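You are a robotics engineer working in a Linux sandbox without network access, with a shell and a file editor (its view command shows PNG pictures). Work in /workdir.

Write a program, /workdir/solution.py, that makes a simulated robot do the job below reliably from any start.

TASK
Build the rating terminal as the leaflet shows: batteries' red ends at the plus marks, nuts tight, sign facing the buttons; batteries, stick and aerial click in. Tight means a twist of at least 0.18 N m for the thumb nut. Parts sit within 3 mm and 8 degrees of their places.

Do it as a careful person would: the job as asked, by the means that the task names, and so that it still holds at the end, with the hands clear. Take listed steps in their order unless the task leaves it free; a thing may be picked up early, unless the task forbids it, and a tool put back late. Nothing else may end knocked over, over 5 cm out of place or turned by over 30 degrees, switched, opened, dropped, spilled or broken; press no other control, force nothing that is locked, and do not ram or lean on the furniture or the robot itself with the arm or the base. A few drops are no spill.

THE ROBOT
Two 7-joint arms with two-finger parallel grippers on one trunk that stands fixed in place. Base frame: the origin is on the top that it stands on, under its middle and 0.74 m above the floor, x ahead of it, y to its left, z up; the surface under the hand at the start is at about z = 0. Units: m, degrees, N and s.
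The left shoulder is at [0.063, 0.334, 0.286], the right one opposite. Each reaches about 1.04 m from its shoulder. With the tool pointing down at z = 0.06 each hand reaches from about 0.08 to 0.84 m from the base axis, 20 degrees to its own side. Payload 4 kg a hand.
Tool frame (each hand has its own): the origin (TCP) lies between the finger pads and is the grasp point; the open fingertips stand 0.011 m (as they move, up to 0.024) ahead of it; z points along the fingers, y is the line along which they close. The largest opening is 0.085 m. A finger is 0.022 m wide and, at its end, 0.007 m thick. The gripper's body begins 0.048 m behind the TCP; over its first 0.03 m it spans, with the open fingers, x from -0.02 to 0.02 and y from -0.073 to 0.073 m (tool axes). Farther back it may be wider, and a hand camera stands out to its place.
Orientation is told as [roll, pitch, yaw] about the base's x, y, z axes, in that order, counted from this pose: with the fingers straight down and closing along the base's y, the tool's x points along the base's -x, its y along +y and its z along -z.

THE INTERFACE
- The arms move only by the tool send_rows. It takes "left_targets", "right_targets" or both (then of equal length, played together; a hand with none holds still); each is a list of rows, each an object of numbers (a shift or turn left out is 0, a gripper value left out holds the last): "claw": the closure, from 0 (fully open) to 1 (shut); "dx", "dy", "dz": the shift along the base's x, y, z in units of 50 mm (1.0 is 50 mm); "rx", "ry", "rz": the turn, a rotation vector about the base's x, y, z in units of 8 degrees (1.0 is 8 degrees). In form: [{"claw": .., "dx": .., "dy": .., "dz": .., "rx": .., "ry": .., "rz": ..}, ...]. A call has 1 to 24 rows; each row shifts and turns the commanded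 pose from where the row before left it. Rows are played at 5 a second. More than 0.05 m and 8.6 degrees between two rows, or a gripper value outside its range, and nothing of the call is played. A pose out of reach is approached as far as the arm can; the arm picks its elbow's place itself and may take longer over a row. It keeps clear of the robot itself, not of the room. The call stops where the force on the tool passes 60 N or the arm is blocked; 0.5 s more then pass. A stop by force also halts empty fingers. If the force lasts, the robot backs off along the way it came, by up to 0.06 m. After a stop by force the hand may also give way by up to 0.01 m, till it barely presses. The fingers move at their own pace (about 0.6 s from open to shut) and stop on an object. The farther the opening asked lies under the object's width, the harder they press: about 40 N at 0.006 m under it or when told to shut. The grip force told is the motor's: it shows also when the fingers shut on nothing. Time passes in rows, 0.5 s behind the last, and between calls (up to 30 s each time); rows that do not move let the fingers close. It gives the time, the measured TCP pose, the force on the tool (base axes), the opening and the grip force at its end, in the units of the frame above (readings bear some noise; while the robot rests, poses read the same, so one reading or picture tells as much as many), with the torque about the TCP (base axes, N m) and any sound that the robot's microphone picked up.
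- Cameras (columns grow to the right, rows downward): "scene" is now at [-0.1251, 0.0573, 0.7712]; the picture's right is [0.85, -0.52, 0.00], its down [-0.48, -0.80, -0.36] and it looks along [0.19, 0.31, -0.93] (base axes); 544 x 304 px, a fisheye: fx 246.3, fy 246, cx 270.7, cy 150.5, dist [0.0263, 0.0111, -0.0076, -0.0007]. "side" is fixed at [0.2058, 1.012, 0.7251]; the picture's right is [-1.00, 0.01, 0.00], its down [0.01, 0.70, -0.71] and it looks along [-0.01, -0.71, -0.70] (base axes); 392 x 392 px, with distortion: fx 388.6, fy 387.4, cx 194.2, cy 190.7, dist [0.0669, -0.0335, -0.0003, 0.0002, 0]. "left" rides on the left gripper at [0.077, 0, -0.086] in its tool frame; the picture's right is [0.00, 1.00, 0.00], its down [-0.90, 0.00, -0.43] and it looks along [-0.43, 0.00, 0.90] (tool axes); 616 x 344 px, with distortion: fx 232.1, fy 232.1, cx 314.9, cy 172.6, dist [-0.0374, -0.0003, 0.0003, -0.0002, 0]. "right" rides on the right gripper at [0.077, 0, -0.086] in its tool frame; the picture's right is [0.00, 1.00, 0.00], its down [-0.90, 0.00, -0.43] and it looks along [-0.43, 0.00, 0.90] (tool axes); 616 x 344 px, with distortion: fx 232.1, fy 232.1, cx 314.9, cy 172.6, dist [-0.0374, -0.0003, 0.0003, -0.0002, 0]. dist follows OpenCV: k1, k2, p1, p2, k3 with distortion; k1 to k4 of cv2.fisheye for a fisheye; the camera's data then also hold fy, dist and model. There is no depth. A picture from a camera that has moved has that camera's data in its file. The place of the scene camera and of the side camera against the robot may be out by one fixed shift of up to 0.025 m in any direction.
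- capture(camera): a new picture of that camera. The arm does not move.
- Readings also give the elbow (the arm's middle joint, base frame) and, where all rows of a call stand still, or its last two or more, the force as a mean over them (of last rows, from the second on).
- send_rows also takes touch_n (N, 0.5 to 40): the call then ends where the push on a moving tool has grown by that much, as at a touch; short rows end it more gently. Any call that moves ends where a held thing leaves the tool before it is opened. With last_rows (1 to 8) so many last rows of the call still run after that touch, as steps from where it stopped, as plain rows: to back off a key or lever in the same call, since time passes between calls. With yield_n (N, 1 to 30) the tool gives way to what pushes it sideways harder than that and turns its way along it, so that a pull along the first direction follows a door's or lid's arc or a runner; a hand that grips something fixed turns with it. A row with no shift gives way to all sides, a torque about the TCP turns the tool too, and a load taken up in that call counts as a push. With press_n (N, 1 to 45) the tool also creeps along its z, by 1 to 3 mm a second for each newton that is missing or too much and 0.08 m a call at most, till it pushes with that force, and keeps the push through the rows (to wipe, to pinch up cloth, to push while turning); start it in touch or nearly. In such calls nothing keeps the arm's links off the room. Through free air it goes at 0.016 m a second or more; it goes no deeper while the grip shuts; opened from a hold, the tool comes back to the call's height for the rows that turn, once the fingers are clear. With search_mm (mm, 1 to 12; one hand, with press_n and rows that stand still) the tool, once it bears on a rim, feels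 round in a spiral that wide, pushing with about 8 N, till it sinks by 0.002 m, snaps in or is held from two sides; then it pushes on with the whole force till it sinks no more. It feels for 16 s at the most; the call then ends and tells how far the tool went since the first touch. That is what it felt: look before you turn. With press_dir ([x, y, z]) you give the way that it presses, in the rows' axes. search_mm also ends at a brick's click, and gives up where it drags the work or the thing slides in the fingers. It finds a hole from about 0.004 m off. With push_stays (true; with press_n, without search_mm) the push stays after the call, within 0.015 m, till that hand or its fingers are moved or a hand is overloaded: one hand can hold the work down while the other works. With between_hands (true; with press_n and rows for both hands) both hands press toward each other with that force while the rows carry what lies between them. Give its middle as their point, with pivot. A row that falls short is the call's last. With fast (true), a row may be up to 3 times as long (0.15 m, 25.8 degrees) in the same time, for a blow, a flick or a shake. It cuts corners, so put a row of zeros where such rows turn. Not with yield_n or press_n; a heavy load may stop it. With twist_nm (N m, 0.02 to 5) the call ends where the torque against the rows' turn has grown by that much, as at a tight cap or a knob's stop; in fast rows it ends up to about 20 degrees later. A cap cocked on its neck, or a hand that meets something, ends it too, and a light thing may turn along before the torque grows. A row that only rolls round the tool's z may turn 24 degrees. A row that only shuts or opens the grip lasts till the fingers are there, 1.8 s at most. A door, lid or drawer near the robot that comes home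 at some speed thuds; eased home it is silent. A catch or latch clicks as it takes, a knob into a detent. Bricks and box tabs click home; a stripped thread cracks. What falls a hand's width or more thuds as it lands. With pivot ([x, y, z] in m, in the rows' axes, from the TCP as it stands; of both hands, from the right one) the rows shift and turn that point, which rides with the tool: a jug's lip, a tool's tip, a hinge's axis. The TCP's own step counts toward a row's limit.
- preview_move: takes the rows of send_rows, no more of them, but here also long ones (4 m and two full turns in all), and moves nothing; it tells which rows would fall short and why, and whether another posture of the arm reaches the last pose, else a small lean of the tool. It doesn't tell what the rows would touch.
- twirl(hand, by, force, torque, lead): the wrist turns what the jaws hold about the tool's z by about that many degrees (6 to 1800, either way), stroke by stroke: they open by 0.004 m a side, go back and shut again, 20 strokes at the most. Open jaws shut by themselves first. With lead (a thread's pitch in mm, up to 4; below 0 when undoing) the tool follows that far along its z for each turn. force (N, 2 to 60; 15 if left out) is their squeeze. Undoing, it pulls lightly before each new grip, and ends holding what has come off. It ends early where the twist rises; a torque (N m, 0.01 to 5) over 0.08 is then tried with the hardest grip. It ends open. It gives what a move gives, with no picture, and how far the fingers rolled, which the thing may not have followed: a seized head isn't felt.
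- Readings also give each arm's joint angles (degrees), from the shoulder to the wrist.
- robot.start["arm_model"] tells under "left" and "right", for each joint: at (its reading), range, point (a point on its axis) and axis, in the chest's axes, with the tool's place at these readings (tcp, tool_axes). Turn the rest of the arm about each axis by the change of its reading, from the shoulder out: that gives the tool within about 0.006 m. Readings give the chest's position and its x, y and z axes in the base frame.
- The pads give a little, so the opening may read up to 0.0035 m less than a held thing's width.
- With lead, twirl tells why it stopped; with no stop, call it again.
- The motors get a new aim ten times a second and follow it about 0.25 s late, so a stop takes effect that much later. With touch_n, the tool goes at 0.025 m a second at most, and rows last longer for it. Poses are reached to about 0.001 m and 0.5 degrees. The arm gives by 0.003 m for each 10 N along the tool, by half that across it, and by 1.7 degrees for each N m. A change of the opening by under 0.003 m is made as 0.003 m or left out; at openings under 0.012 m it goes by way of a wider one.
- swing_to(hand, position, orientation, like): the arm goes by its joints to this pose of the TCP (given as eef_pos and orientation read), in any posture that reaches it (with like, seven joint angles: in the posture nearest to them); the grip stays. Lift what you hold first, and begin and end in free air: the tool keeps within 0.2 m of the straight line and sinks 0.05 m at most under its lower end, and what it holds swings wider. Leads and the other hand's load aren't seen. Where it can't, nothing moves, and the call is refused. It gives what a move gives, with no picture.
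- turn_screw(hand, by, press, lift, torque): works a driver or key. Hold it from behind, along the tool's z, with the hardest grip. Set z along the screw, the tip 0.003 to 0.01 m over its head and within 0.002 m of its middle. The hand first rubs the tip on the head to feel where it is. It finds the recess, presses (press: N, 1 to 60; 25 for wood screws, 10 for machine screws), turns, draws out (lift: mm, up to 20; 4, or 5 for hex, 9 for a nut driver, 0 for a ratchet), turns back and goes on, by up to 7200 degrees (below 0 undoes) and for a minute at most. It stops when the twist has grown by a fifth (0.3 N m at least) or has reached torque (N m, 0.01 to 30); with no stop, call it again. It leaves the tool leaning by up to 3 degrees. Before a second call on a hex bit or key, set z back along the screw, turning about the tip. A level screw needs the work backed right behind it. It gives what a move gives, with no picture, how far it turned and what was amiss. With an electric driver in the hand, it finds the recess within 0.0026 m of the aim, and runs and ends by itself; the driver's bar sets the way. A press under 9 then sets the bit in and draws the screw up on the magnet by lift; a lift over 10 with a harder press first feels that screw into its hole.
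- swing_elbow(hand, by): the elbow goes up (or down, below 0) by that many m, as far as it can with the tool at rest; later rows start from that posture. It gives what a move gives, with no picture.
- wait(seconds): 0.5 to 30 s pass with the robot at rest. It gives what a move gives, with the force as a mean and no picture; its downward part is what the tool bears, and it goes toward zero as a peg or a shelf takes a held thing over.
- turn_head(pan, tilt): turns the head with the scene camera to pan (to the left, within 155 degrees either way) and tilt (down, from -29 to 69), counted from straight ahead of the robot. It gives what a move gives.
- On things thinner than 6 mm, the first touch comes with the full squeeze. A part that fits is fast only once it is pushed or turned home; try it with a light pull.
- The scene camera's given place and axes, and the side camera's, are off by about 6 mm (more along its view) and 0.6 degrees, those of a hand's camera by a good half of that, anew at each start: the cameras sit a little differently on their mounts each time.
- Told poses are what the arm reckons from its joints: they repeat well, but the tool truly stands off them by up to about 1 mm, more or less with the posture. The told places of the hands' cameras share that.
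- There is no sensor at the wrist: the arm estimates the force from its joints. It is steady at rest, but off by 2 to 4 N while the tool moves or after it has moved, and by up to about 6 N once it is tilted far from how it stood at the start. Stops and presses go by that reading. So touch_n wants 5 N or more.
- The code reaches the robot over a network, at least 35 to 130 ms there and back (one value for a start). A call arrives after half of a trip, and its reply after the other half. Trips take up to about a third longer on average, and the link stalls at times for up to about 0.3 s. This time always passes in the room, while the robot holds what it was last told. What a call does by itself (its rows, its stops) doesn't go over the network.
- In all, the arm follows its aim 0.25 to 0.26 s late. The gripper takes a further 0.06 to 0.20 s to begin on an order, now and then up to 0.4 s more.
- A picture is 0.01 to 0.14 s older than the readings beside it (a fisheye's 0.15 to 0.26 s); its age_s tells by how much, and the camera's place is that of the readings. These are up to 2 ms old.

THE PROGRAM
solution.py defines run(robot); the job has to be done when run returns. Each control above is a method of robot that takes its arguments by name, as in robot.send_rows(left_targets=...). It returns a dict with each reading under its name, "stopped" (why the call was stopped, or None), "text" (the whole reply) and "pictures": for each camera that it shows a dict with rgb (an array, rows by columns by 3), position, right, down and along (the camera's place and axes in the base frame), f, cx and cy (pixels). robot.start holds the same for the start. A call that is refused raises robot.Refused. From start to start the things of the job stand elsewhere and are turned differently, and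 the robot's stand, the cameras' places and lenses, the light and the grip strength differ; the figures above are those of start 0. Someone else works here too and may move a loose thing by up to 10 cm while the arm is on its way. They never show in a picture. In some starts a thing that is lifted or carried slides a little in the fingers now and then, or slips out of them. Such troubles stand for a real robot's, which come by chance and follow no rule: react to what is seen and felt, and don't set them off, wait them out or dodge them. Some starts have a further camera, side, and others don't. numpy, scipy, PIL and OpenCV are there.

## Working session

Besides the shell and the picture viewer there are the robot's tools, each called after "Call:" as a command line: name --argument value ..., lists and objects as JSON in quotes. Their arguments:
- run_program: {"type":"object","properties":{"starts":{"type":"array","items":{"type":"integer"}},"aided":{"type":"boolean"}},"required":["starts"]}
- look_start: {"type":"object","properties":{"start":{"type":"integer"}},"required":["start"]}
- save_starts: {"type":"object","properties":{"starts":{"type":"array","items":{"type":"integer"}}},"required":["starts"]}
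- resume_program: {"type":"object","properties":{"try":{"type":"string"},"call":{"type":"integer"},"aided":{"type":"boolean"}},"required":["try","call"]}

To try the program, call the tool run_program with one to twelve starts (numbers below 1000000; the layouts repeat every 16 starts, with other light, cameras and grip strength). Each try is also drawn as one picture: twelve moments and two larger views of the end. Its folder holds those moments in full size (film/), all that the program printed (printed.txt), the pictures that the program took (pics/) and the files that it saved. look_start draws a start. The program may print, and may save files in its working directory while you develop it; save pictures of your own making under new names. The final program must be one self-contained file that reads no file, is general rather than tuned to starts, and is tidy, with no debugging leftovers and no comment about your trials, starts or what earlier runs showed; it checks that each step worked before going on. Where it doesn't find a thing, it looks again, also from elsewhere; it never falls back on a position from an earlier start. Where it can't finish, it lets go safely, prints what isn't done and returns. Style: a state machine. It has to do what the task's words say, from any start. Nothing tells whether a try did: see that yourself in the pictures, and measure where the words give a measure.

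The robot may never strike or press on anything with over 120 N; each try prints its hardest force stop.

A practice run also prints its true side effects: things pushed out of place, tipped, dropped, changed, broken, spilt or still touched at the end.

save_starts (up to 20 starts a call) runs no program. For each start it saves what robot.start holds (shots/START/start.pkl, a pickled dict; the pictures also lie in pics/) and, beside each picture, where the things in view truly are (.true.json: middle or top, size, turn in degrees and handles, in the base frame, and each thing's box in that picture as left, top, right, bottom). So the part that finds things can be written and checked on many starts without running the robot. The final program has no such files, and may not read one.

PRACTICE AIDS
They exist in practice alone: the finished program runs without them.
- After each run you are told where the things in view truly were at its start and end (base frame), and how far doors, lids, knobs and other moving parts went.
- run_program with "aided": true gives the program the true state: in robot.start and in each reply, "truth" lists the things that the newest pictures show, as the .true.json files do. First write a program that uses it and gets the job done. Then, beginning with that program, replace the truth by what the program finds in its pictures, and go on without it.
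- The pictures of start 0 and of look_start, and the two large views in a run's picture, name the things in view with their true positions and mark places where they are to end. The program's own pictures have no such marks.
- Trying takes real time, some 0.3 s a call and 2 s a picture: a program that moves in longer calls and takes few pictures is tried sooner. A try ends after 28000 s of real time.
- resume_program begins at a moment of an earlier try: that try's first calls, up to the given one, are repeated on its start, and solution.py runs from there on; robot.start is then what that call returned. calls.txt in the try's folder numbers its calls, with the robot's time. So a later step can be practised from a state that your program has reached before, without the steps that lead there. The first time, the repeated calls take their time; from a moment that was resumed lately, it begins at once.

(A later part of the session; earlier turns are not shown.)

```bash
cd /workdir; cat src/20_vision.py; sed -n 280,287p src/40_job.py; cat dev/ed.py dev/st.py dev/mk.sh dev/mm.sh dev/sb.sh dev/lg.sh; ls dev runs 2>/dev/null | head -80
```

```text
# --------------------------------------------------------------------------- pictures

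HUES = {"red": (0, 15, 0.5), "orange": (27, 12, 0.66), "yellow": (53, 13, 0.64), "green": (124, 39, 0.2),
        "teal": (182, 19, 0.4), "blue": (223, 17, 0.38), "purple": (280, 28, 0.35)}  # hue, spread, least saturation


def ramp(x, middle, spread):
    return np.clip(0.5 + (x - middle) / (2 * spread), 0, 1)


def evened(rgb):
    """The picture with the colour cast and the exposure that make the table's wood look as usual."""
    hue, saturation, value = np.moveaxis(cv2.cvtColor(rgb[::4, ::4].copy(), cv2.COLOR_RGB2HSV), -1, 0)
    wood = rgb[::4, ::4][(hue > 20) & (hue < 55) & (saturation > 0.22) & (saturation < 0.6) & (value > 70)]
    if len(wood) < 400:
        return rgb
    gains = (WOOD / np.median(wood, 0)).astype(np.float32)
    return rgb * gains.mean() * (gains / gains.mean()) ** 0.7


def tones(rgb):
    """For each tone, how much of it each pixel has (0 to 1)."""
    hue, saturation, value = np.moveaxis(cv2.cvtColor(rgb, cv2.COLOR_RGB2HSV), -1, 0)
    chroma = saturation * value
    despite_sheen = saturation + np.maximum(chroma - 95, 0) / 250
    shares = {}
    for name, (middle, spread, least) in HUES.items():
        shares[name] = ramp(-np.abs(wrap(hue - middle)), -spread, 3) * ramp(chroma, 75 * least + 6, 8)
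        if name in ("orange", "yellow"):  # shaded wood in their glow looks like them, but paler
            purest = cv2.dilate(cv2.blur(np.minimum(despite_sheen, 1) * shares[name], (3, 3)), np.ones((21, 21), np.uint8))
            least = np.maximum(least, (purest - 0.13) * ramp(-value, -185, 20))
        shares[name] *= ramp(despite_sheen, least, 0.07)
    shares["wood"] = ramp(-np.abs(hue - 38), -24, 4) * ramp(saturation, 0.2, 0.07)
    plain = ramp(-chroma, -42, 10)
    around = cv2.morphologyEx(value, cv2.MORPH_CLOSE, np.ones((61, 61), np.uint8))
    shares["black"] = plain * ramp(-value / np.clip(around, 80, 150), -0.6, 0.15)
    shares["white"] = ramp(-saturation, -0.22, 0.07) * ramp(value, 172, 22)
    shares["grey"] = (1 - shares["wood"]) * (1 - shares["white"]) * (1 - shares["green"])
    shares["any"] = 1 - shares["wood"]
    return shares


class View:
    """A hand camera's picture, with the tool's pose and the grip's opening at that moment."""

    def __init__(self, picture, mount, width, offset=(0, 0, 0)):
        self.rgb = picture["rgb"].astype(np.float32)
        self.f = np.array([picture["f"], picture.get("fy", picture["f"])])
        self.centre = np.array([picture["cx"], picture["cy"]])
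        self.dist = np.r_[picture.get("dist", []), np.zeros(5)][:5]
        told = np.column_stack([picture["right"], picture["down"], picture["along"]])
        self.told = frame(Rotation.from_matrix(told).as_matrix(), picture["position"]) @ inverse(NOMINAL_MOUNT)
        self.mount, self.width, self.offset = mount, width, offset
        self.fingers, self.in_the_way = finger_shape(width), []

    def tones(self):
        return tones(evened(cv2.GaussianBlur(self.rgb, (0, 0), 0.7)))

    @property
    def tool(self):
        return moved(self.told, self.offset)

    @property
    def hiding(self):
        return [(self.fingers, self.tool)] + self.in_the_way

    @property
    def camera(self):
        return self.tool @ self.mount

    @property
    def eye(self):
        return self.camera[:3, 3]

    def warp(self, xy):
        k1, k2, p1, p2, k3 = self.dist
        x, y = xy[..., 0], xy[..., 1]
        rr = np.minimum(x * x + y * y, 4.0)
        gain = 1 + rr * (k1 + rr * (k2 + rr * k3))
        return np.stack([x * gain + 2 * p1 * x * y + p2 * (rr + 2 * x * x),
                         y * gain + p1 * (rr + 2 * y * y) + 2 * p2 * x * y], -1)

    def project(self, points):
        q = carry(inverse(self.camera), points)
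        pixels = self.warp(q[..., :2] / np.maximum(q[..., 2:], 1e-4)) * self.f + self.centre
        return np.where(q[..., 2:] > 0.01, pixels, -1e3)

    def rays(self, pixels):
        target = (np.asarray(pixels, float) - self.centre) / self.f
        xy = target.copy()
        for _ in range(7):
            xy += target - self.warp(xy)
        return unit(np.concatenate([xy, np.ones_like(xy[..., :1])], -1)) @ self.camera[:3, :3].T

    def on_plane(self, pixels, z):
        rays = self.rays(pixels)
        return self.eye + rays * ((z - self.eye[2]) / np.minimum(rays[..., 2:], -1e-3))

    def inside(self, pixels, margin):
        return np.all((pixels > margin) & (pixels < np.array(self.rgb.shape[1::-1]) - 1 - margin), -1)

    def sample(self, pixels):
        pixels = np.asarray(pixels, np.float32)
        return cv2.remap(self.rgb, pixels[..., 0], pixels[..., 1], cv2.INTER_CUBIC, borderMode=cv2.BORDER_REPLICATE)


def unshaded(colours, paints):
    """Rows of colours with most of the light and shade of each row's paint taken out."""
    return colours - 0.8 * (colours * paints[:, None]).sum(2, keepdims=True) * paints[:, None]


class Edges:
    """The edges of a body that a view should show, and where the picture has them."""

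    BESIDE = np.array([-2.2, -0.6, 0.6, 2.2])

    def __init__(self, view, shape, T, others):
        self.view, self.shape = view, shape
        eye = carry(inverse(T), view.eye)
        spacing = 2.0 ** np.round(np.log2(length(eye - shape.middle) * shape.reach ** 0.33 * 0.032))
        points, tangents = shape.outline(eye, spacing)
        world = carry(T, points)
        pixels = view.project(world)
        along = view.project(world + 1e-4 * tangents @ T[:3, :3].T) - pixels
        sight = lengths(world - view.eye)
        keep = np.flatnonzero(view.inside(pixels, 4) & (lengths(along) * sight > 0.25e-4 * view.f[0]))
        bodies = [(shape, T)] + others
        keep = keep[cast(bodies, view.eye, unit(world[keep] - view.eye))[0] > sight[keep] - 0.4 * MM]
        normals = unit(along[keep]) @ np.array([[0, 1.0], [-1, 0]])
        beside = pixels[keep, None] + self.BESIDE[:, None] * normals[:, None]
        _, colours, owners = cast(bodies, view.eye, view.rays(beside.reshape(-1, 2)))
        colours, owners = colours.reshape(-1, 4, 3), owners.reshape(-1, 4)
        own = (owners == 0) & (shape.reach < 0.06)
        crease = own.all(1) & (lengths(unit(colours[:, 1]) - unit(colours[:, 2])) < 1e-3)
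        vivid = np.ptp(colours, axis=2) * own * ~crease[:, None]
        paints = unit(colours[np.arange(len(keep)), vivid.argmax(1)]) * (vivid.max(1, keepdims=True) > 50)
        colours = unshaded(colours, paints)
        colours[crease] *= 250 / lengths(colours[crease]).max(1)[:, None, None]
        step = colours[:, 2] - colours[:, 1]
        clutter = lengths(colours[:, 0] - colours[:, 1]) + lengths(colours[:, 3] - colours[:, 2])
        unsure = np.isin(owners, unseen(bodies)).any(1)
        good = (lengths(step) > 25) & (clutter < 0.4 * lengths(step)) & ~unsure
        self.index = keep[good]
        self.points, self.normals, self.step, self.paints = points[self.index], normals[good], step[good], paints[good]
        self.crease, self.weights = crease[good, None], np.minimum(lengths(self.step), 120) / 120
        self.found, self.strength = np.zeros((len(self.points), 2)), np.zeros(len(self.points))

    def seek(self, T, span):
        """Looks up to span pixels to either side of each edge for the matching step in colour."""
        if not len(self.points):
            return
        offsets = np.arange(-span - 2.5, span + 2.6, 0.5)
        pixels = self.view.project(carry(T, self.points))
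        line = pixels[:, None] + offsets[:, None] * self.normals[:, None]
        along = 0.8 * self.normals[:, None, ::-1] * (1, -1)
        profile = unshaded((self.view.sample(line - along) + self.view.sample(line + along)) / 2, self.paints)
        slope = gaussian_filter1d(profile, 1.3, axis=1, order=1)[:, 3:-3] * 2
        offsets, size = offsets[3:-3], lengths(slope)
        agree = self.agreement(slope)
        peak = np.zeros(size.shape, bool)
        peak[:, 1:-1] = (size[:, 1:-1] >= size[:, :-2]) & (size[:, 1:-1] > size[:, 2:])
        score = np.sqrt(np.where(self.crease, np.minimum(size, 12), size)) * agree * peak * np.exp(-0.5 * (offsets / (0.9 * span)) ** 2)
        rows, best = np.arange(len(size)), np.clip(score.argmax(1), 1, size.shape[1] - 2)
        a, b, c = (size[rows, best + k] for k in (-1, 0, 1))
        offset = offsets[best] + 0.25 * np.clip((a - c) / np.minimum(a - 2 * b + c, -1e-6), -1, 1)
        self.found = pixels + offset[:, None] * self.normals
        self.strength = np.clip((b - 2.0) / 10.0, 0, 1) * agree[rows, best] * (score[rows, best] > 0)

    def support(self, T, shifts):
        """For each shift of the body: the weight of the edges that lie on a sharp and matching step in colour."""
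        if not len(self.points):
            return np.zeros(len(shifts))
        pixels = self.view.project(carry(T, self.points)[:, None] + shifts)
        before, step, after = np.diff([unshaded(self.view.sample(pixels + offset * self.normals[:, None]), self.paints)
                                       for offset in (-4.8, -1.6, 1.6, 4.8)], axis=0)
        size = lengths(step)
        sharpness = np.clip((size - np.maximum(lengths(before), lengths(after))) / (0.5 * size + 8), 0, 1)
        return self.weights @ (sharpness * self.agreement(step))

    def agreement(self, steps):
        """For rows of steps in colour: how well they agree with the one expected at each edge."""
        return np.where(self.crease, 1.0, np.clip(0.35 + np.einsum("nkc,nc->nk", steps, unit(self.step)) / (lengths(steps) + 1e-6), 0, 1))

    def misses(self, T):
        return ((self.view.project(carry(T, self.points)) - self.found) * self.normals).sum(1)

    def slopes(self, T, about):
        """How the misses change as the body is twisted in the frame `about`."""
        world = carry(T, self.points)
        base = self.view.project(world)
        pull = np.stack([((self.view.project(world + 1e-6 * axis) - base) * self.normals).sum(1) / 1e-6
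                         for axis in about[:3, :3].T], 1)
        return np.hstack([pull, np.cross(carry(inverse(about), world), pull)])

    def equations(self, T, slopes, span, tool_slack):
        """Normal equations [H | g] of the misses.

        They allow for the told tool pose and the body's seeming size to be a little off, and for glare eating into dark things.
        """
        misses = self.misses(T)
        weights = self.strength * np.maximum(1 - (misses / (0.6 * span + 0.3)) ** 2, 0) ** 2
        of_tool = self.slopes(T, self.view.tool)
        sight = (carry(T, self.shape.middle) - self.view.eye) @ self.view.tool[:3, :3]
        glare = 0.4 * np.sign(self.step.sum(1)) * ~self.crease[:, 0]
        J = np.column_stack([of_tool * tool_slack, of_tool[:, :3] @ sight * MM / self.shape.reach, glare, slopes, misses])
        G = J.T @ (J * weights[:, None])
        return (G[8:, 8:] - G[8:, :8] @ np.linalg.solve(G[:8, :8] + np.eye(8), G[:8, 8:]))[:-1]

    def tally(self, T):
        """The weight of the edges that were found in their place, and that of all."""
        near = np.clip(1.6 - np.abs(self.misses(T)), 0, 1) * np.minimum(3 * self.strength, 1)
        return np.array([self.weights @ near, self.weights.sum()])


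def slack(mm, degrees):
    """Standard deviations of a twist: mm along and degrees about x, y and z."""
    return np.r_[np.broadcast_to(mm, 3) * MM, np.radians(np.broadcast_to(degrees, 3))]


TOOL_SLACK, NO_SLACK = slack(0.25, 0.035), slack(1e-3, 1e-4)


def fit(views, shape, T, others, leeway, spans, about=None, expected=None):
    """Refines a body's pose by its edges; gives the pose and the share of its edges that match.

    leeway is how far it may be from the expected pose, in the frame `about` (the base's axes
    at its middle by default); spans are the search widths in pixels, pass by pass.
    """
    expected = T if expected is None else expected
    about = frame(None, carry(expected, shape.middle)) if about is None else about
    tool_slack = TOOL_SLACK if len(views) > 1 else NO_SLACK
    for number, span in enumerate(spans):
        if number % 3 == 0:
            matches = [Edges(view, shape, T, others + view.hiding) for view in views]
        system = np.zeros((6, 7))
        for edges in matches:
            edges.seek(T, span)
            system += edges.equations(T, edges.slopes(T, about), span, tool_slack)
        strayed = to_twist(inverse(about) @ T @ inverse(expected) @ about)
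        step = -np.linalg.solve(system[:, :6] + np.diag(leeway ** -2.0), system[:, 6] + strayed / leeway ** 2)
        T = about @ from_twist(step) @ inverse(about) @ T
    found, wanted = sum(edges.tally(T) for edges in matches)
    return T, found / (wanted + 3)


def refit(views, shape, T, others, leeway, about=None):
    """Like fit, but where that matches badly it also starts from around the expected pose."""
    about = frame(None, carry(T, shape.middle)) if about is None else about
    spans = (6, 5, 4, 3, 3, 2, 2, 1.5)
    pose, quality = fit(views, shape, T, others, leeway, spans, about)
    wide = np.diag(leeway)[leeway * np.r_[1, 1, 1, [shape.reach] * 3] > 0.9 * MM]
    for size, twist in itertools.product((1, -1, 2, -2, 3.5, -3.5), wide):
        if quality < 0.65:
            start = about @ from_twist(size * twist) @ inverse(about) @ T
            other, better = fit(views, shape, start, others, leeway, spans, about, T)
            if better > max(quality + 0.12, 0.5):
                pose, quality = other, better
    return pose, quality


def fit_mount(views, shape, expected, others, mount):
    """Refines the camera's place on the hand by the edges of a body and of the fingers.

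    Gives that place, the body's pose and the share of the edges that match.
    """
    prior = np.eye(12)
    prior[6:9, 9:] = np.cross(np.eye(3), mount[:3, 3]).T
    prior /= np.r_[slack((20, 20, 1.5), (0.1, 0.1, 20)), slack(4, 0.5)][:, None]
    T, about = expected, frame(None, expected[:3, 3])
    for span in (14, 12, 10, 9, 8, 7, 6, 5, 4, 4, 3, 3, 2, 2, 1.5, 1.5):
        system, tally = np.zeros((12, 13)), 0
        for view in views:
            view.mount = mount
            edges = Edges(view, shape, T, others + view.hiding)
            edges.seek(T, span)
            system += edges.equations(T, np.hstack([edges.slopes(T, about), -edges.slopes(T, view.tool)]), span, TOOL_SLACK)
            fingers = Edges(view, finger_shape(view.width, matched=True), view.tool, [(shape, T)] + others)
            fingers.seek(view.tool, span)
            system[6:, 6:] += fingers.equations(view.tool, -fingers.slopes(view.tool, view.tool), span, slack(0.2, 0.3))
            tally += np.array([edges.tally(T), fingers.tally(view.tool)])
        strayed = np.r_[to_twist(inverse(about) @ T @ inverse(expected) @ about),
                        mount[:3, 3] - NOMINAL_MOUNT[:3, 3], to_twist(mount @ inverse(NOMINAL_MOUNT))[3:]]
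        step = -np.linalg.solve(system[:, :12] + prior.T @ prior, system[:, 12] + prior.T @ (np.diag(prior) * strayed))
        T, mount = about @ from_twist(step[:6]) @ inverse(about) @ T, from_twist(step[6:]) @ mount
    return mount, T, (tally[:, 0] / (tally[:, 1] + 3)) @ (0.7, 0.3)


def calibrate(views, shape, T, others):
    """Like fit_mount, from places along the camera's view and, as long as that matches badly, from places beside it."""
    def better(start):
        return max(best, fit_mount(views, shape, T, others, start), key=lambda found: found[2])

    best = fit_mount(views, shape, T, others, NOMINAL_MOUNT)
    for axis, side in itertools.product((7 * EZ, 5 * EY, 5 * EX), SIDES):
        if axis[2] or best[2] < 0.75:
            best = better(NOMINAL_MOUNT @ shift(*side * axis * MM))
    return better(best[0])
                    return move
        raise Setback("there is no room to turn the thumb nut")

    def reach_for(self, tool, name):
        """Takes the open fingers down around a thing from above."""
        self.go(backed(tool, HOVER), [tool])
        self.arm.line(backed(tool, 0.035))
        if self.arm.feel(tool, 5 * MM, 9) and apart(self.arm.pose, tool)[0] > 2 * MM:
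import glob
def sub(p,a,b):
    p=glob.glob('/workdir/src/'+p+'*')[0] if '/' not in p else p
    s=open(p).read(); assert s.count(a)>=1,(p,a); open(p,'w').write(s.replace(a,b))
def cut(p,a,b,new=''):
    f=glob.glob('/workdir/src/'+p+'*')[0]; s=open(f).read(); i=s.index(a); j=s.index(b,i); open(f,'w').write(s[:i]+new+s[j:])
# load a saved state offline:  job=load('runs/012_start0', 74)
import glob,sys,os
_cwd=os.getcwd(); os.makedirs('/tmp/st',exist_ok=True); os.chdir('/tmp/st'); __name__='dev'
for f in sorted(glob.glob('/workdir/src/*.py'))+['/workdir/dev/harness.py']: exec(compile(open(f).read(),f,'exec'))
os.chdir('/workdir'); sys.path.insert(0,'dev'); from mont import mont
import json
fit=_fit
def load(run,n,name=''):
    job=_load(sorted(glob.glob(f'{sorted(glob.glob("runs/"+run+"*"))[0]}/states/{n:04d}_{name}*'))[-1],None)[0]
    for a,b in zip(job.parts,parts_list(job.case)): a.kind,a.finder,a.shape,a.home=b.kind,b.finder,b.shape,b.home; a.seat[:3,3]=b.seat[:3,3]
    return job
def picfile(run,n):
    d=sorted(glob.glob("runs/"+run+"*"))[0]; caps=[int(l.split()[0]) for l in open(d+'/calls.txt') if 'capture' in l]
    fs=sorted((f for f in glob.glob(d+'/pics/*.png') if not os.path.basename(f).startswith('000_')),key=lambda f:int(os.path.basename(f).split('_')[0]))
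    return fs[caps.index(n)-len(caps)]
def pic(run,n,job,w=None):
    f=picfile(run,n); p=json.load(open(f[:-3]+'json')); p['rgb']=cv2.imread(f)[:,:,::-1].copy()
    a=job.left if 'left' in f else job.right; v=View(p,a.mount,a.width if w is None else w,a.offset); return v
def overlay(v,items,others=(),s=3,size=None,centre=None):
    im=cv2.resize(np.clip(v.rgb,0,255).astype(np.uint8)[:,:,::-1],None,fx=s,fy=s,interpolation=cv2.INTER_CUBIC).copy()
    for (sh,T),col in zip(items,[(255,0,255),(0,255,0),(255,255,0),(0,255,255)]*9):
        e=Edges(v,sh,T,[b for b in list(others)+list(items) if b[1] is not T]+v.hiding)
        for p in v.project(carry(T,e.points)): cv2.circle(im,tuple(np.round((p*s+(s-1)/2)*8).astype(int)),7,col,-1,cv2.LINE_AA,3)
    if size:
        c=v.project(carry(items[0][1],items[0][0].middle) if centre is None else centre)*s; im=cv2.getRectSubPix(im,(size*s,size*s),(float(round(c[0])),float(round(c[1]))))
    return im
def mload(i,pat='*choose*',k=0): return _load(sorted(glob.glob(f'/tmp/mock{i}/states/{pat}'))[k],None)[0]
def top(job,extra=(),s=700):
    im=np.full((int(.8*s),int(1.3*s),3),255,np.uint8); P=lambda p:np.round(np.c_[(0.85-p[:,1])*s,(0.7-p[:,0])*s]).astype(np.int32)
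    for (sh,T),col in [(b,(0,0,0)) for b in job.bodies()+job.rest]+[(b,(0,0,255)) for b in extra]:
        if sh is WALL: continue
        for so in (sh.solids if sh is TRUNK else [None]):
            cv2.polylines(im,[cv2.convexHull(P(carry(T,so.corners() if so else sh.corners)))],True,col,1,cv2.LINE_AA)
        if sh is CASE:
            for p in P(carry(T,[(-.113,.036,0),(.113,.036,0)])): cv2.circle(im,tuple(map(int,p)),4,col,-1)
    return im
def calviews(run,side):
    d=sorted(glob.glob("runs/"+run+"*"))[0]; S=sorted(glob.glob(d+'/states/*')); a=int(os.path.basename([s for s in S if 'calibrate' in s][-1])[:4]); b=int(os.path.basename([s for s in S if 'find_parts' in s][-1])[:4])
    job=load(run,a,'calibrate'); caps=[int(l.split()[0]) for l in open(d+'/calls.txt') if 'capture' in l and a<int(l.split()[0])<=b and side in picfile(run,int(l.split()[0]))]
    return job,[pic(run,n,job,w) for n,w in zip(caps,(.085,.03,.06,.015))]
def state(run,name,k=0): return load(run,int(os.path.basename(sorted(glob.glob(f'{sorted(glob.glob("runs/"+run+"*"))[0]}/states/*{name}*'))[k])[:4]),name)
exec(open('/workdir/dev/data.py').read().split('def truth')[0].split('\n',99)[0]) if 0 else None
def true_things(i):
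    out=[]
    for f in sorted(glob.glob(f'/workdir/shots/{i%16}/pics/*true.json')):
        j=json.load(open(f))
        for t in (j if isinstance(j,list) else j['things']):
            if not any(u['name']==t['name'] and u['centre']==t['centre'] for u in out): out.append(t)
    return out
def true_tray(i):
    t=[t for t in true_things(i) if 'sign' in t['name']][0]; return level(*t['centre'][:2],0,t['yaw'])@shift(0,-.085,0)
#!/bin/bash
# usage: mk.sh [RESUME path] [STOP expr] [VERBOSE]
cd /workdir; cat src/[0-4]*.py dev/harness.py > solution.py
R=${1:+$(realpath $1)}
echo "RESUME='$R'; VERBOSE=${3:-0}; STOP=lambda job,state: ${2:-False}; DROP=lambda job: ${DROP:-False}" >> solution.py
[ -n "$EXTRA" ] && cat $EXTRA >> solution.py
python -m py_compile solution.py && rm -rf __pycache__
#!/bin/bash
# mm.sh N... : mock runs, two at a time
export OMP_NUM_THREADS=1 OPENBLAS_NUM_THREADS=1
cd /workdir; printf "%s\n" "$@" | xargs -P2 -I{} bash -c 'rm -rf /tmp/mock{}; mkdir -p /tmp/mock{}; sed "s#/tmp/mock#/tmp/mock{}#g" dev/mock.py > /tmp/mock{}/m.py; timeout 500 python /tmp/mock{}/m.py {} "$EV" > /tmp/mock{}/out.txt 2>&1'
for i in "$@"; do echo "== $i: $(tail -n 4 /tmp/mock$i/out.txt)"; grep -E "SETB|drag |STAGE|noway" /tmp/mock$i/log.txt | cut -c1-150 | awk "!s[substr(\$0,1,24)]++" | head -4; done
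#!/bin/bash
# setbacks of a run: sb.sh NNN
cd /workdir; for d in $(ls -dv runs/$1_start*); do echo "== $d"; grep -n -E "SETB|drag |STAGE" $d/log.txt | cut -c1-${W:-130} | awk '{k=$0; sub(/^[0-9]+:/,"",k); k=substr(k,1,45); if(!(k in c)){o[++n]=k; f[k]=$0}; c[k]++} END{for(i=1;i<=n;i++)print c[o[i]]"x "f[o[i]]}'; done
#!/bin/bash
# compact log of a run: lg.sh 019 [start]
cat /workdir/runs/$1_start${2:-*}/log.txt | sed 's/the \(left\|right\) tool went since the first touch//; s/stopped in row [0-9]* (\(left\|right\) hand)//; s/, or is held from two sides.*//; s/  */ /g' | tr -d "{}'" | cut -c1-${W:-200}
dev:
L004.pkl
ba.py
base.py
c1.py
cal0.pkl
calb.py
case0.pkl
d1.py
d2.py
data.py
dims.py
e1.py
e2.py
e3.py
e4.py
ed.py
fb.py
fb.sh
fc.py
fc.sh
fd.py
fe.py
fv.py
fw.py
g1.py
g2.py
g3.py
g4.py
g5.py
g6.py
g7.py
g8.py
harness.py
hb.py
hc.py
ins.py
ip.py
l1.py
lg.sh
lib0.py
mk.sh
mm.sh
mock.py
mont.py
nv.py
p1.py
p2.py
plate0.pkl
pp.py
r1.py
sb.sh
st.py
t1.py
tb.py
w1.py
x.py

runs:
002_start13
003_start0
004_start0
005_start0
006_start0
007_start0
008_start0
009_start16
009_start22
010_start33
010_start34
010_start35
010_start36
010_start37
010_start39
010_start40
011_start0
012_start0
013_start0
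014_start0
015_start0
```

```bash
cd /workdir; cat dev/harness.py; cat dev/nv.py; sed -n 1,333p src/10_geometry.py | grep -n "^def \|^class \|    def " 
```

```text
# ======================= dev harness (not part of the final program)
import pickle, sys, types, io, os, glob, time
_G=globals(); _m=types.ModuleType('sol'); _m.__dict__.update(_G); sys.modules['sol']=_m
for _v in list(_G.values()):
    if isinstance(_v,type) and _v.__module__==__name__: _v.__module__='sol'
np.set_printoptions(precision=2,suppress=True,linewidth=200)
_LOG=open('log.txt','w')
_ELB=open('elbow.txt','w')
def log(*a): print(*a,file=_LOG,flush=True)
def _consts():
    c={}
    for k,v in _G.items():
        if isinstance(v,(Shape,Flat,Small,Kind)): c[k]=v
    return c
class _Spy:
    def __init__(s,r): s._r=r; s.start=r.start; s.Refused=r.Refused; s.n=0; s.t=r.start['time']; s.last=None; s.j={}; s.bad=0; s.truth=r.start.get('truth')
    def __getattr__(s,name):
        def f(**k):
            s.n+=1
            try: r=getattr(s._r,name)(**k)
            except s.Refused as e: log('   REFUSED',name,e); raise
            s.t=r.get('time',s.t)
            s.j={a:r.get(a+'_joint angles',s.j.get(a)) for a in('left','right')}
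            if name not in('capture','preview_move'): print(s.n,name,*[(a[0],r[a+'_elbow'],s.j[a]) for a in ('left','right')],file=_ELB,flush=True)
            if r.get('truth'): s.truth=r['truth']
            if name=='capture': s.last=s.n; return r
            extra=[l for l in r['text'].split('\n') if l and not l.startswith(('left joints','right joints','left_','right_','chest','head','time','truth','every row'))]
            extra=[l.split(';')[0].replace('the force on the tool changed by as much as was asked','TOUCH') if 'as was asked' in l else l for l in extra]
            opt={a:b for a,b in k.items() if not a.endswith('targets') and a!='press_dir'}
            h=k.get('hand') or ('left' if 'left_targets' in k else 'right')
            rows=k.get(h+'_targets',[]); claw=rows and 'claw' in rows[-1]
            if name=='preview_move':
                s.bad+=bool(extra)
                if extra and s.bad%10==1: log(f'   #{s.n} preview({s.bad})',str(extra)[str(extra).find('('):][:90],s.j.get(h))
            elif name=='swing_to' and not extra: log(f'   #{s.n} swing {h[0]}',np.round(k['like']),np.round(np.array(s.j[h])-k['like']),np.round((np.array(r[h+'_eef_pos'])-k['position'])*1e3,1))
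            elif name=='twirl': log(f'   #{s.n} twirl',round(k['by']),'z',r[h+'_eef_pos'][2],*extra,s.j[h])
            elif _STATE=='tighten' and not extra: print(round(r[h+'_torque'][2],2),end=' ',file=_LOG)
            elif extra or (opt and _STATE!='pick') or (claw and rows[-1]['claw']>.99) or VERBOSE:
                log(f'   #{s.n} {s.t} {h[0]} {name if name!="send_rows" else len(rows)}',opt,'z',round(r[h+'_eef_pos'][2]*1e3,1),'F',r[h+'_wrist_force'],*([np.array(r[h+'_eef_pos'][:2])*1e3,'M',r[h+'_torque']] if VERBOSE else []),'w',r[h+'_grip_width'],r[h+'_grasp_force'],*extra,*([r[h+'_joint angles']] if VERBOSE else []))
            return r
        return f
def _save(job,state):
    if state.__name__ not in SAVE: return
    ids={id(v):k for k,v in _consts().items()}; ids[id(job.robot)]='ROBOT'
    class P(pickle.Pickler):
        def persistent_id(s,o): return ids.get(id(o))
    os.makedirs('states',exist_ok=True)
    tones={id(v):v.__dict__.pop('tones',None) for v in job.views}
    for v in job.views: v.rgb=v.rgb.astype(np.uint8)
    P(open(f'states/{job.robot.n:04d}_{state.__name__}.pkl','wb')).dump((job,state.__name__,job.robot.n))
    for v in job.views:
        v.rgb=v.rgb.astype(np.float32)
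        if tones[id(v)] is not None: v.tones=tones[id(v)]
def _load(path,robot):
    c=dict(_consts(),ROBOT=robot)
    class U(pickle.Unpickler):
        def persistent_load(s,k): return c[k]
        def find_class(s,m,n): return _G[n] if n in _G and m=='sol' else super().find_class(m,n)
    job,name,n=U(open(path,'rb')).load()
    for v in job.views: v.rgb=v.rgb.astype(np.float32); v.__dict__.setdefault('in_the_way',v.__dict__.get('other_arm'))
    job.board,job.plate=job.parts[3],job.parts[9]; job.left.other,job.right.other=job.right,job.left; job.set_parking()
    return job,name,n
SAVE=('drag_case','survey','calibrate','find_parts','choose','pick','align','insert','tighten','release','finish','inspect','recover','push_home')
_fit=fit; _refit=refit; _SPY=None; _STATE=''
def refit(views,shape,T,others,leeway,about=None):
    T2,q=_refit(views,shape,T,others,leeway,about)
    A=about if about is not None else frame(None,carry(T,shape.middle)); d=to_twist(inverse(A)@T2@inverse(T)@A)
    if _SPY and not sys._getframe(1).f_code.co_name=="confirm": log(f'     fit#{_SPY.last} {"held" if about is not None else "seat" if leeway is SETTLED else "guide"} q={q:.2f} d',np.round(d[:3]*1e3,1),np.round(np.degrees(d[3:]),1))
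    return T2,q
_travel=Arm.travel
def _tr(s,goal,bodies,load=np.zeros((0,4)),onward=()):
    try: _travel(s,goal,bodies,load,onward)
    except NoWay as e:
        if _SPY and 'no way' in str(e):
            ws=list(itertools.islice(s.ways(s.aim,goal,np.concatenate([hand_balls(round(s.width,3)),load]),bodies),13))
            if getattr(s,'_nw',None)!=_SPY.n: log('     noway',s.side,len(ws),'ways',s.aim[:3,3],round(heading(s.aim)[0]),'->',goal[:3,3],round(heading(goal)[0]),np.array(s.postures([s.aim,goal])).T.ravel(),np.round(s.read('joint angles')))
            s._nw=_SPY.n; os.makedirs('states',exist_ok=True); pickle.dump((s.side,s.aim,goal,[T for _,T in bodies],load,list(onward),dict(s.readings,pictures=0)),open(f'states/{_SPY.n:04d}_noway.pk','wb'))
        raise
Arm.travel=_tr
def _truth(job,t):
    if t is None or t.pose is None: return ''
    c=carry(t.pose,t.shape.middle); s=f'{c*1e3} tip{angle(t.pose[:3,2],EZ):.0f}'
    tr=job.robot.truth
    if tr:
        x=min(tr,key=lambda x:length(c-x['centre'])); s+=f' | {x["name"]} {np.round((x["centre"]-c)*1e3,1)} t{x["tilt"]}'
    return s
def run(robot):
    global _SPY,_STATE
    _SPY=spy=_Spy(robot)
    if RESUME and robot.start['time']>0:
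        job,name,spy.n=_load(RESUME,spy); state=getattr(job,name); job.left.readings.update({k:v for k,v in robot.start.items() if k!='pictures'})
        fresh=parts_list(job.case)
        for k,v in Job(spy).__dict__.items(): job.__dict__.setdefault(k,v)
        for t in job.things: t.__dict__.setdefault('last_seen',None)
        if job.arm is None: job.arm=job.right
        for a,b in zip(job.parts,fresh):
            a.kind,a.finder,a.shape,a.home=b.kind,b.finder,b.shape,b.home; a.seat[:3,3]=b.seat[:3,3]
    else:
        job=Job(spy); state=job.rise
    _JOB[:]=[job]
    while state is not None:
        _STATE=state.__name__; _save(job,state); t0=time.process_time()
        if STOP(job,state): break
        if _STATE not in('choose','bring','align'): log(f'[{spy.n} t={spy.t}] {_STATE}',job.part.name if job.part and _STATE in('approach','seek') else '',_truth(job,job.part) if _STATE in('pick',) else '',f'short {job.short()*1e3:.1f}' if _STATE in('insert','release','tighten') and job.held is not None else '')
        if _STATE=='pick': m=job.move; log('     move',m.arm.side,'seat' if np.allclose(m.goal,job.seat(job.part)) else f'STAGE {m.goal[:3,3]*1e3}',f'cost {m.cost:.1f} tilt {angle(m.pick.tool[:3,2],-EZ):.0f},{angle(m.place.tool[:3,2],-EZ):.0f} open {m.pick.opening*1e3:.0f},{m.place.opening*1e3:.0f}',np.array(m.arm.postures([m.place.tool])).ravel())
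        c0=job.case.pose
        f0=job.failed; state=job.step(state)
        if job.failed is not f0 and job.failed: log('  !! SETBACK',job.failed)
        if _STATE=='drag_case': log('     drag',job.arm.side,(job.case.pose-c0)[:2,3]*1e3,round(wrap(yaw_of(job.case.pose)-yaw_of(c0)),1),'room',round(job.spare_room(c0),3),round(job.spare_room(job.case.pose),3))
        if _STATE=='find_parts':
            for t in job.things: log('    ',t.name,_truth(job,t))
        if _STATE=='calibrate':
            for a in job.arms: d=to_twist(inverse(NOMINAL_MOUNT)@a.mount); log('    ',a.side,d[:3]*1e3,np.degrees(d[3:]),a.offset*1e3)
        if time.process_time()-t0>4: log(f'     cpu {time.process_time()-t0:.0f}')
    print('fitted',sum(t.fitted for t in job.parts),'time',spy.t)
_follow=Arm.follow
def _fo(s,way):
    job=_JOB[0] if _JOB else None
    if job and _STATE=='bring' and job.held is not None and DROP(job) and not getattr(job.part,'dropped',0):
        job.part.dropped=1; k=np.random.default_rng(int(abs(job.case.pose[0,3])*1e7)+job.parts.index(job.part)).integers(1,len(way)+1); s.play(way[:k]); log('  ** DROP',job.part.name,s.pose[:3,3]*1e3)
        s.grip(s.width+.012); s.robot.wait(seconds=.5); s.grip(0); raise Setback('forced drop')
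    return _follow(s,way)
Arm.follow=_fo; _JOB=[]
# look at a 'no grasp' state: nv.py run k   (k-th recover state)
import sys; A=sys.argv[:]
exec(open('/workdir/dev/st.py').read())
rows=[]
for run,k in zip(A[1::2],A[2::2]):
    job=state(run,'recover',int(k)); t=job.part; t.pose=None
    P=job.search(t,job.table); print(run,t.name,t.last_seen,None if P is None else (carry(P,t.shape.middle)*1e3,round(angle(P[:3,2],EZ))),len(job.views))
    c=t.last_seen if P is None else carry(P,t.shape.middle)
    ims=[overlay(v,[(t.shape,P)] if P is not None else [],job.bodies(t),s=3,size=130,centre=c) for v in (job.views*2)[:2]]
    ims.append(cv2.resize(top(job,[(t.shape,P)] if P is not None else []),(634,390),interpolation=cv2.INTER_AREA)); rows.append(np.hstack(ims))
    if P is not None:
        t.pose=P; t.tries=0
        try: m=job.plan(); print('  ',m.arm.side,'seat' if np.allclose(m.goal,job.seat(t)) else m.goal[:3,3],round(m.cost,1),m.hold.width,round(angle(m.pick.tool[:3,2],-EZ)))
        except Setback as e: print('  ',e)
cv2.imwrite('/tmp/a.png',np.vstack(rows))
8:def unit(v):
12:def length(v):
16:def lengths(v):
20:def wrap(degrees):
24:def frame(rotation=None, origin=(0, 0, 0)):
32:def shift(x, y, z):
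36:def turn(axis, degrees):
40:def level(x, y, z, yaw):
44:def axes(x, z, origin=(0, 0, 0)):
51:def moved(T, step):
56:def inverse(T):
60:def carry(T, points):
64:def from_twist(v):
68:def to_twist(T):
72:def yaw_of(T):
76:def angle(a, b):
80:def apart(A, B):
88:class Solid:
95:    def __init__(self, lo, hi, colour, edges, bores=(), radii=None):
103:    def radius(self, z):
106:    def outline(self, spacing):
120:    def flanks(self, eye, spacing):
132:    def trace(self, eye, rays):
153:    def corners(self):
160:    def skin(self, spacing):
170:    def facets(self, area):
172:        def spread(size):
190:def compass(degrees):
197:def ring(centre, radius, spacing):
202:def segment(a, b, spacing):
208:def pierce(eye, rays, centre, radius, flare):
220:def box(x, y, size_x, size_y, z0, z1, colour, edges="upper", bores=()):
224:def cone(x, y, r0, r1, z0, z1, colour, edges="upper", bore=0):
229:def rod(x, y, radius, z0, z1, colour, edges="upper", bore=0):
233:def patch(x, y, size_x, size_y, z, colour):
237:class Shape:
240:    def __init__(self, solids):
249:    def outline(self, eye, spacing):
257:    def tinted(self):
270:    def shows(self, points, eye):
273:    def gap(self, points):
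281:    def balls(self, spacing):
287:def clearance(poses, balls, bodies, enough):
304:def unseen(bodies):
308:def aimed_at(eye, rays, centre, radius):
315:def cast(bodies, eye, rays):
```

```bash
cd /workdir; cat runs/03[12]_start*/log.txt | grep -oE " w [0-9.]+ [0-9.]+" | awk '{printf "%.1f\n",$2*1000}' | sort -n | uniq -c | awk '{printf "%s:%s ",$2,$1}'; echo; sed -n 237,333p src/10_geometry.py
```

```text
0.0:11 3.8:9 3.9:12 4.0:3 4.1:12 4.2:2 8.2:1 8.7:27 8.8:13 8.9:8 9.0:8 9.1:3 9.2:5 9.3:5 12.8:22 12.9:24 13.6:3 13.9:31 14.0:47 14.1:138 15.6:1 15.7:4 16.0:5 16.7:1 17.1:3 17.9:28 18.0:25 18.1:17 18.5:1 18.6:1 19.4:1 20.1:1 20.5:4 20.8:6 21.1:1 23.9:15 24.0:27 24.1:16 24.3:4 24.4:3 24.5:2 24.8:6 24.9:1 25.0:3 25.1:6 25.2:2 25.3:5 25.5:9 25.6:25 25.8:3 25.9:10 26.0:1 26.1:8 26.9:4 27.1:1 27.3:3 27.5:53 27.6:12 27.7:18 27.8:17 27.9:15 28.1:33 28.2:9 28.5:3 29.6:2 29.9:1 30.0:1 30.1:1 30.3:2 30.4:3 34.3:30 34.6:2 35.7:1 35.8:5 36.4:1 36.7:2 37.1:2 38.1:9 40.0:3 40.3:9 40.5:1 40.6:6 49.0:2 
class Shape:
    """A rigid body made of solids."""

    def __init__(self, solids):
        self.solids = solids
        self.lo, self.hi = np.min([s.lo for s in solids], 0), np.max([s.hi for s in solids], 0)
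        self.middle, self.reach = (self.lo + self.hi) / 2, length(self.hi - self.lo) / 2
        self.middles, self.halves = np.array([s.middle for s in solids]), np.array([s.half for s in solids])
        self.round = np.array([s.radii is not None for s in solids])
        self.corners = np.concatenate([s.corners() for s in solids])
        self.outlines = {}

    def outline(self, eye, spacing):
        if spacing not in self.outlines:
            self.outlines[spacing] = [p for s in self.solids if s.edges for p in s.outline(spacing)]
        parts = self.outlines[spacing] + [p for s in self.solids if s.radii is not None and s.edges not in ("top", None)
                                          for p in s.flanks(eye, spacing)]
        return np.concatenate([p[0] for p in parts]), np.concatenate([p[1] for p in parts])

    def tinted(self):
        """For each of its paints, the brightest last: points on the painted surface, their normals times their areas,
        and which of them show from each of the BEARINGS."""
        area, found = (length(self.hi - self.lo) / 9) ** 2, []
        for name, paint in reversed(PAINTS.items()):
            facets = [facet for s in self.solids if s.colour == paint for facet in s.facets(area)]
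            if facets:
                points, areas = (np.concatenate(column) for column in zip(*facets))
                shows = np.array([self.shows(points + 0.3 * MM * unit(areas), 0.2 * bearing) for bearing in BEARINGS])
                bare = shows.any(0)
                found.append((name, points[bare], areas[bare], shows[:, bare]))
        return found

    def shows(self, points, eye):
        return np.all([s.trace(eye, unit(points - eye) + 1e-12)[0] > lengths(points - eye) for s in self.solids], 0)

    def gap(self, points):
        """Signed distance of each point from the nearest solid."""
        offset = np.abs(points[:, None] - self.middles)
        q = offset - self.halves
        q[:, self.round, 0] = lengths(offset[:, self.round, :2]) - self.halves[self.round, 0]
        q[:, self.round, 1] = -1.0
        return (lengths(np.maximum(q, 0)) + np.minimum(q.max(2), 0)).min(1)

    def balls(self, spacing):
        """Its surface as balls (x, y, z, radius) of no size."""
        points = np.concatenate([s.skin(spacing) for s in self.solids if s.half[2] > 0.1 * MM])
        return np.c_[points, np.zeros(len(points))]


def clearance(poses, balls, bodies, enough):
    """How far balls (x, y, z, radius), taken to each of the poses, stay off the table and the bodies."""
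    points = np.concatenate([carry(T, balls[:, :3]) for T in poses])
    radii = np.tile(balls[:, 3], len(poses))
    least = min(enough, (points[:, 2] - radii).min())
    lo, hi = (points - radii[:, None]).min(0), (points + radii[:, None]).max(0)
    for shape, T in bodies:
        centre = carry(T, shape.middle)
        if length(centre - np.clip(centre, lo, hi)) > shape.reach + least:
            continue
        local = carry(inverse(T), points)
        near = np.flatnonzero(lengths(local - np.clip(local, shape.lo, shape.hi)) - radii < max(least, 1e-9))
        if len(near):
            least = min(least, (shape.gap(local[near]) - radii[near]).min())
    return float(least)


def unseen(bodies):
    return [index for index, (shape, _) in enumerate(bodies) if shape.solids[0].colour == UNSEEN]


def aimed_at(eye, rays, centre, radius):
    """Indices of the unit rays that pass through a ball."""
    to_centre = centre - eye
    far = to_centre @ to_centre - radius * radius
    return np.arange(len(rays)) if far <= 0 else np.flatnonzero(rays @ to_centre > np.sqrt(far))


def cast(bodies, eye, rays):
    """Distance, shaded colour and body index (-1: the table) that unit rays from eye meet."""
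    depth = np.where(rays[:, 2] < -1e-6, eye[2] / np.maximum(-rays[:, 2], 1e-6), 9.0)
    colour, owner = np.tile(np.array(WOOD, float), (len(rays), 1)), np.full(len(rays), -1)
    for index, (shape, T) in enumerate(bodies):
        near = aimed_at(eye, rays, carry(T, shape.middle), shape.reach)
        if not len(near):
            continue
        local_eye, local = (eye - T[:3, 3]) @ T[:3, :3], rays[near] @ T[:3, :3] + 1e-12
        for solid in shape.solids:
            some = aimed_at(local_eye, local, solid.middle, length(solid.half))
            if not len(some):
                continue
            t, normal = solid.trace(local_eye, local[some])
            first = t < depth[near[some]]
            hit = near[some[first]]
            depth[hit], owner[hit] = t[first], index
            colour[hit] = np.outer(0.62 + 0.38 * (normal[first] @ T[2, :3]), solid.colour)
    return depth, colour, owner
```

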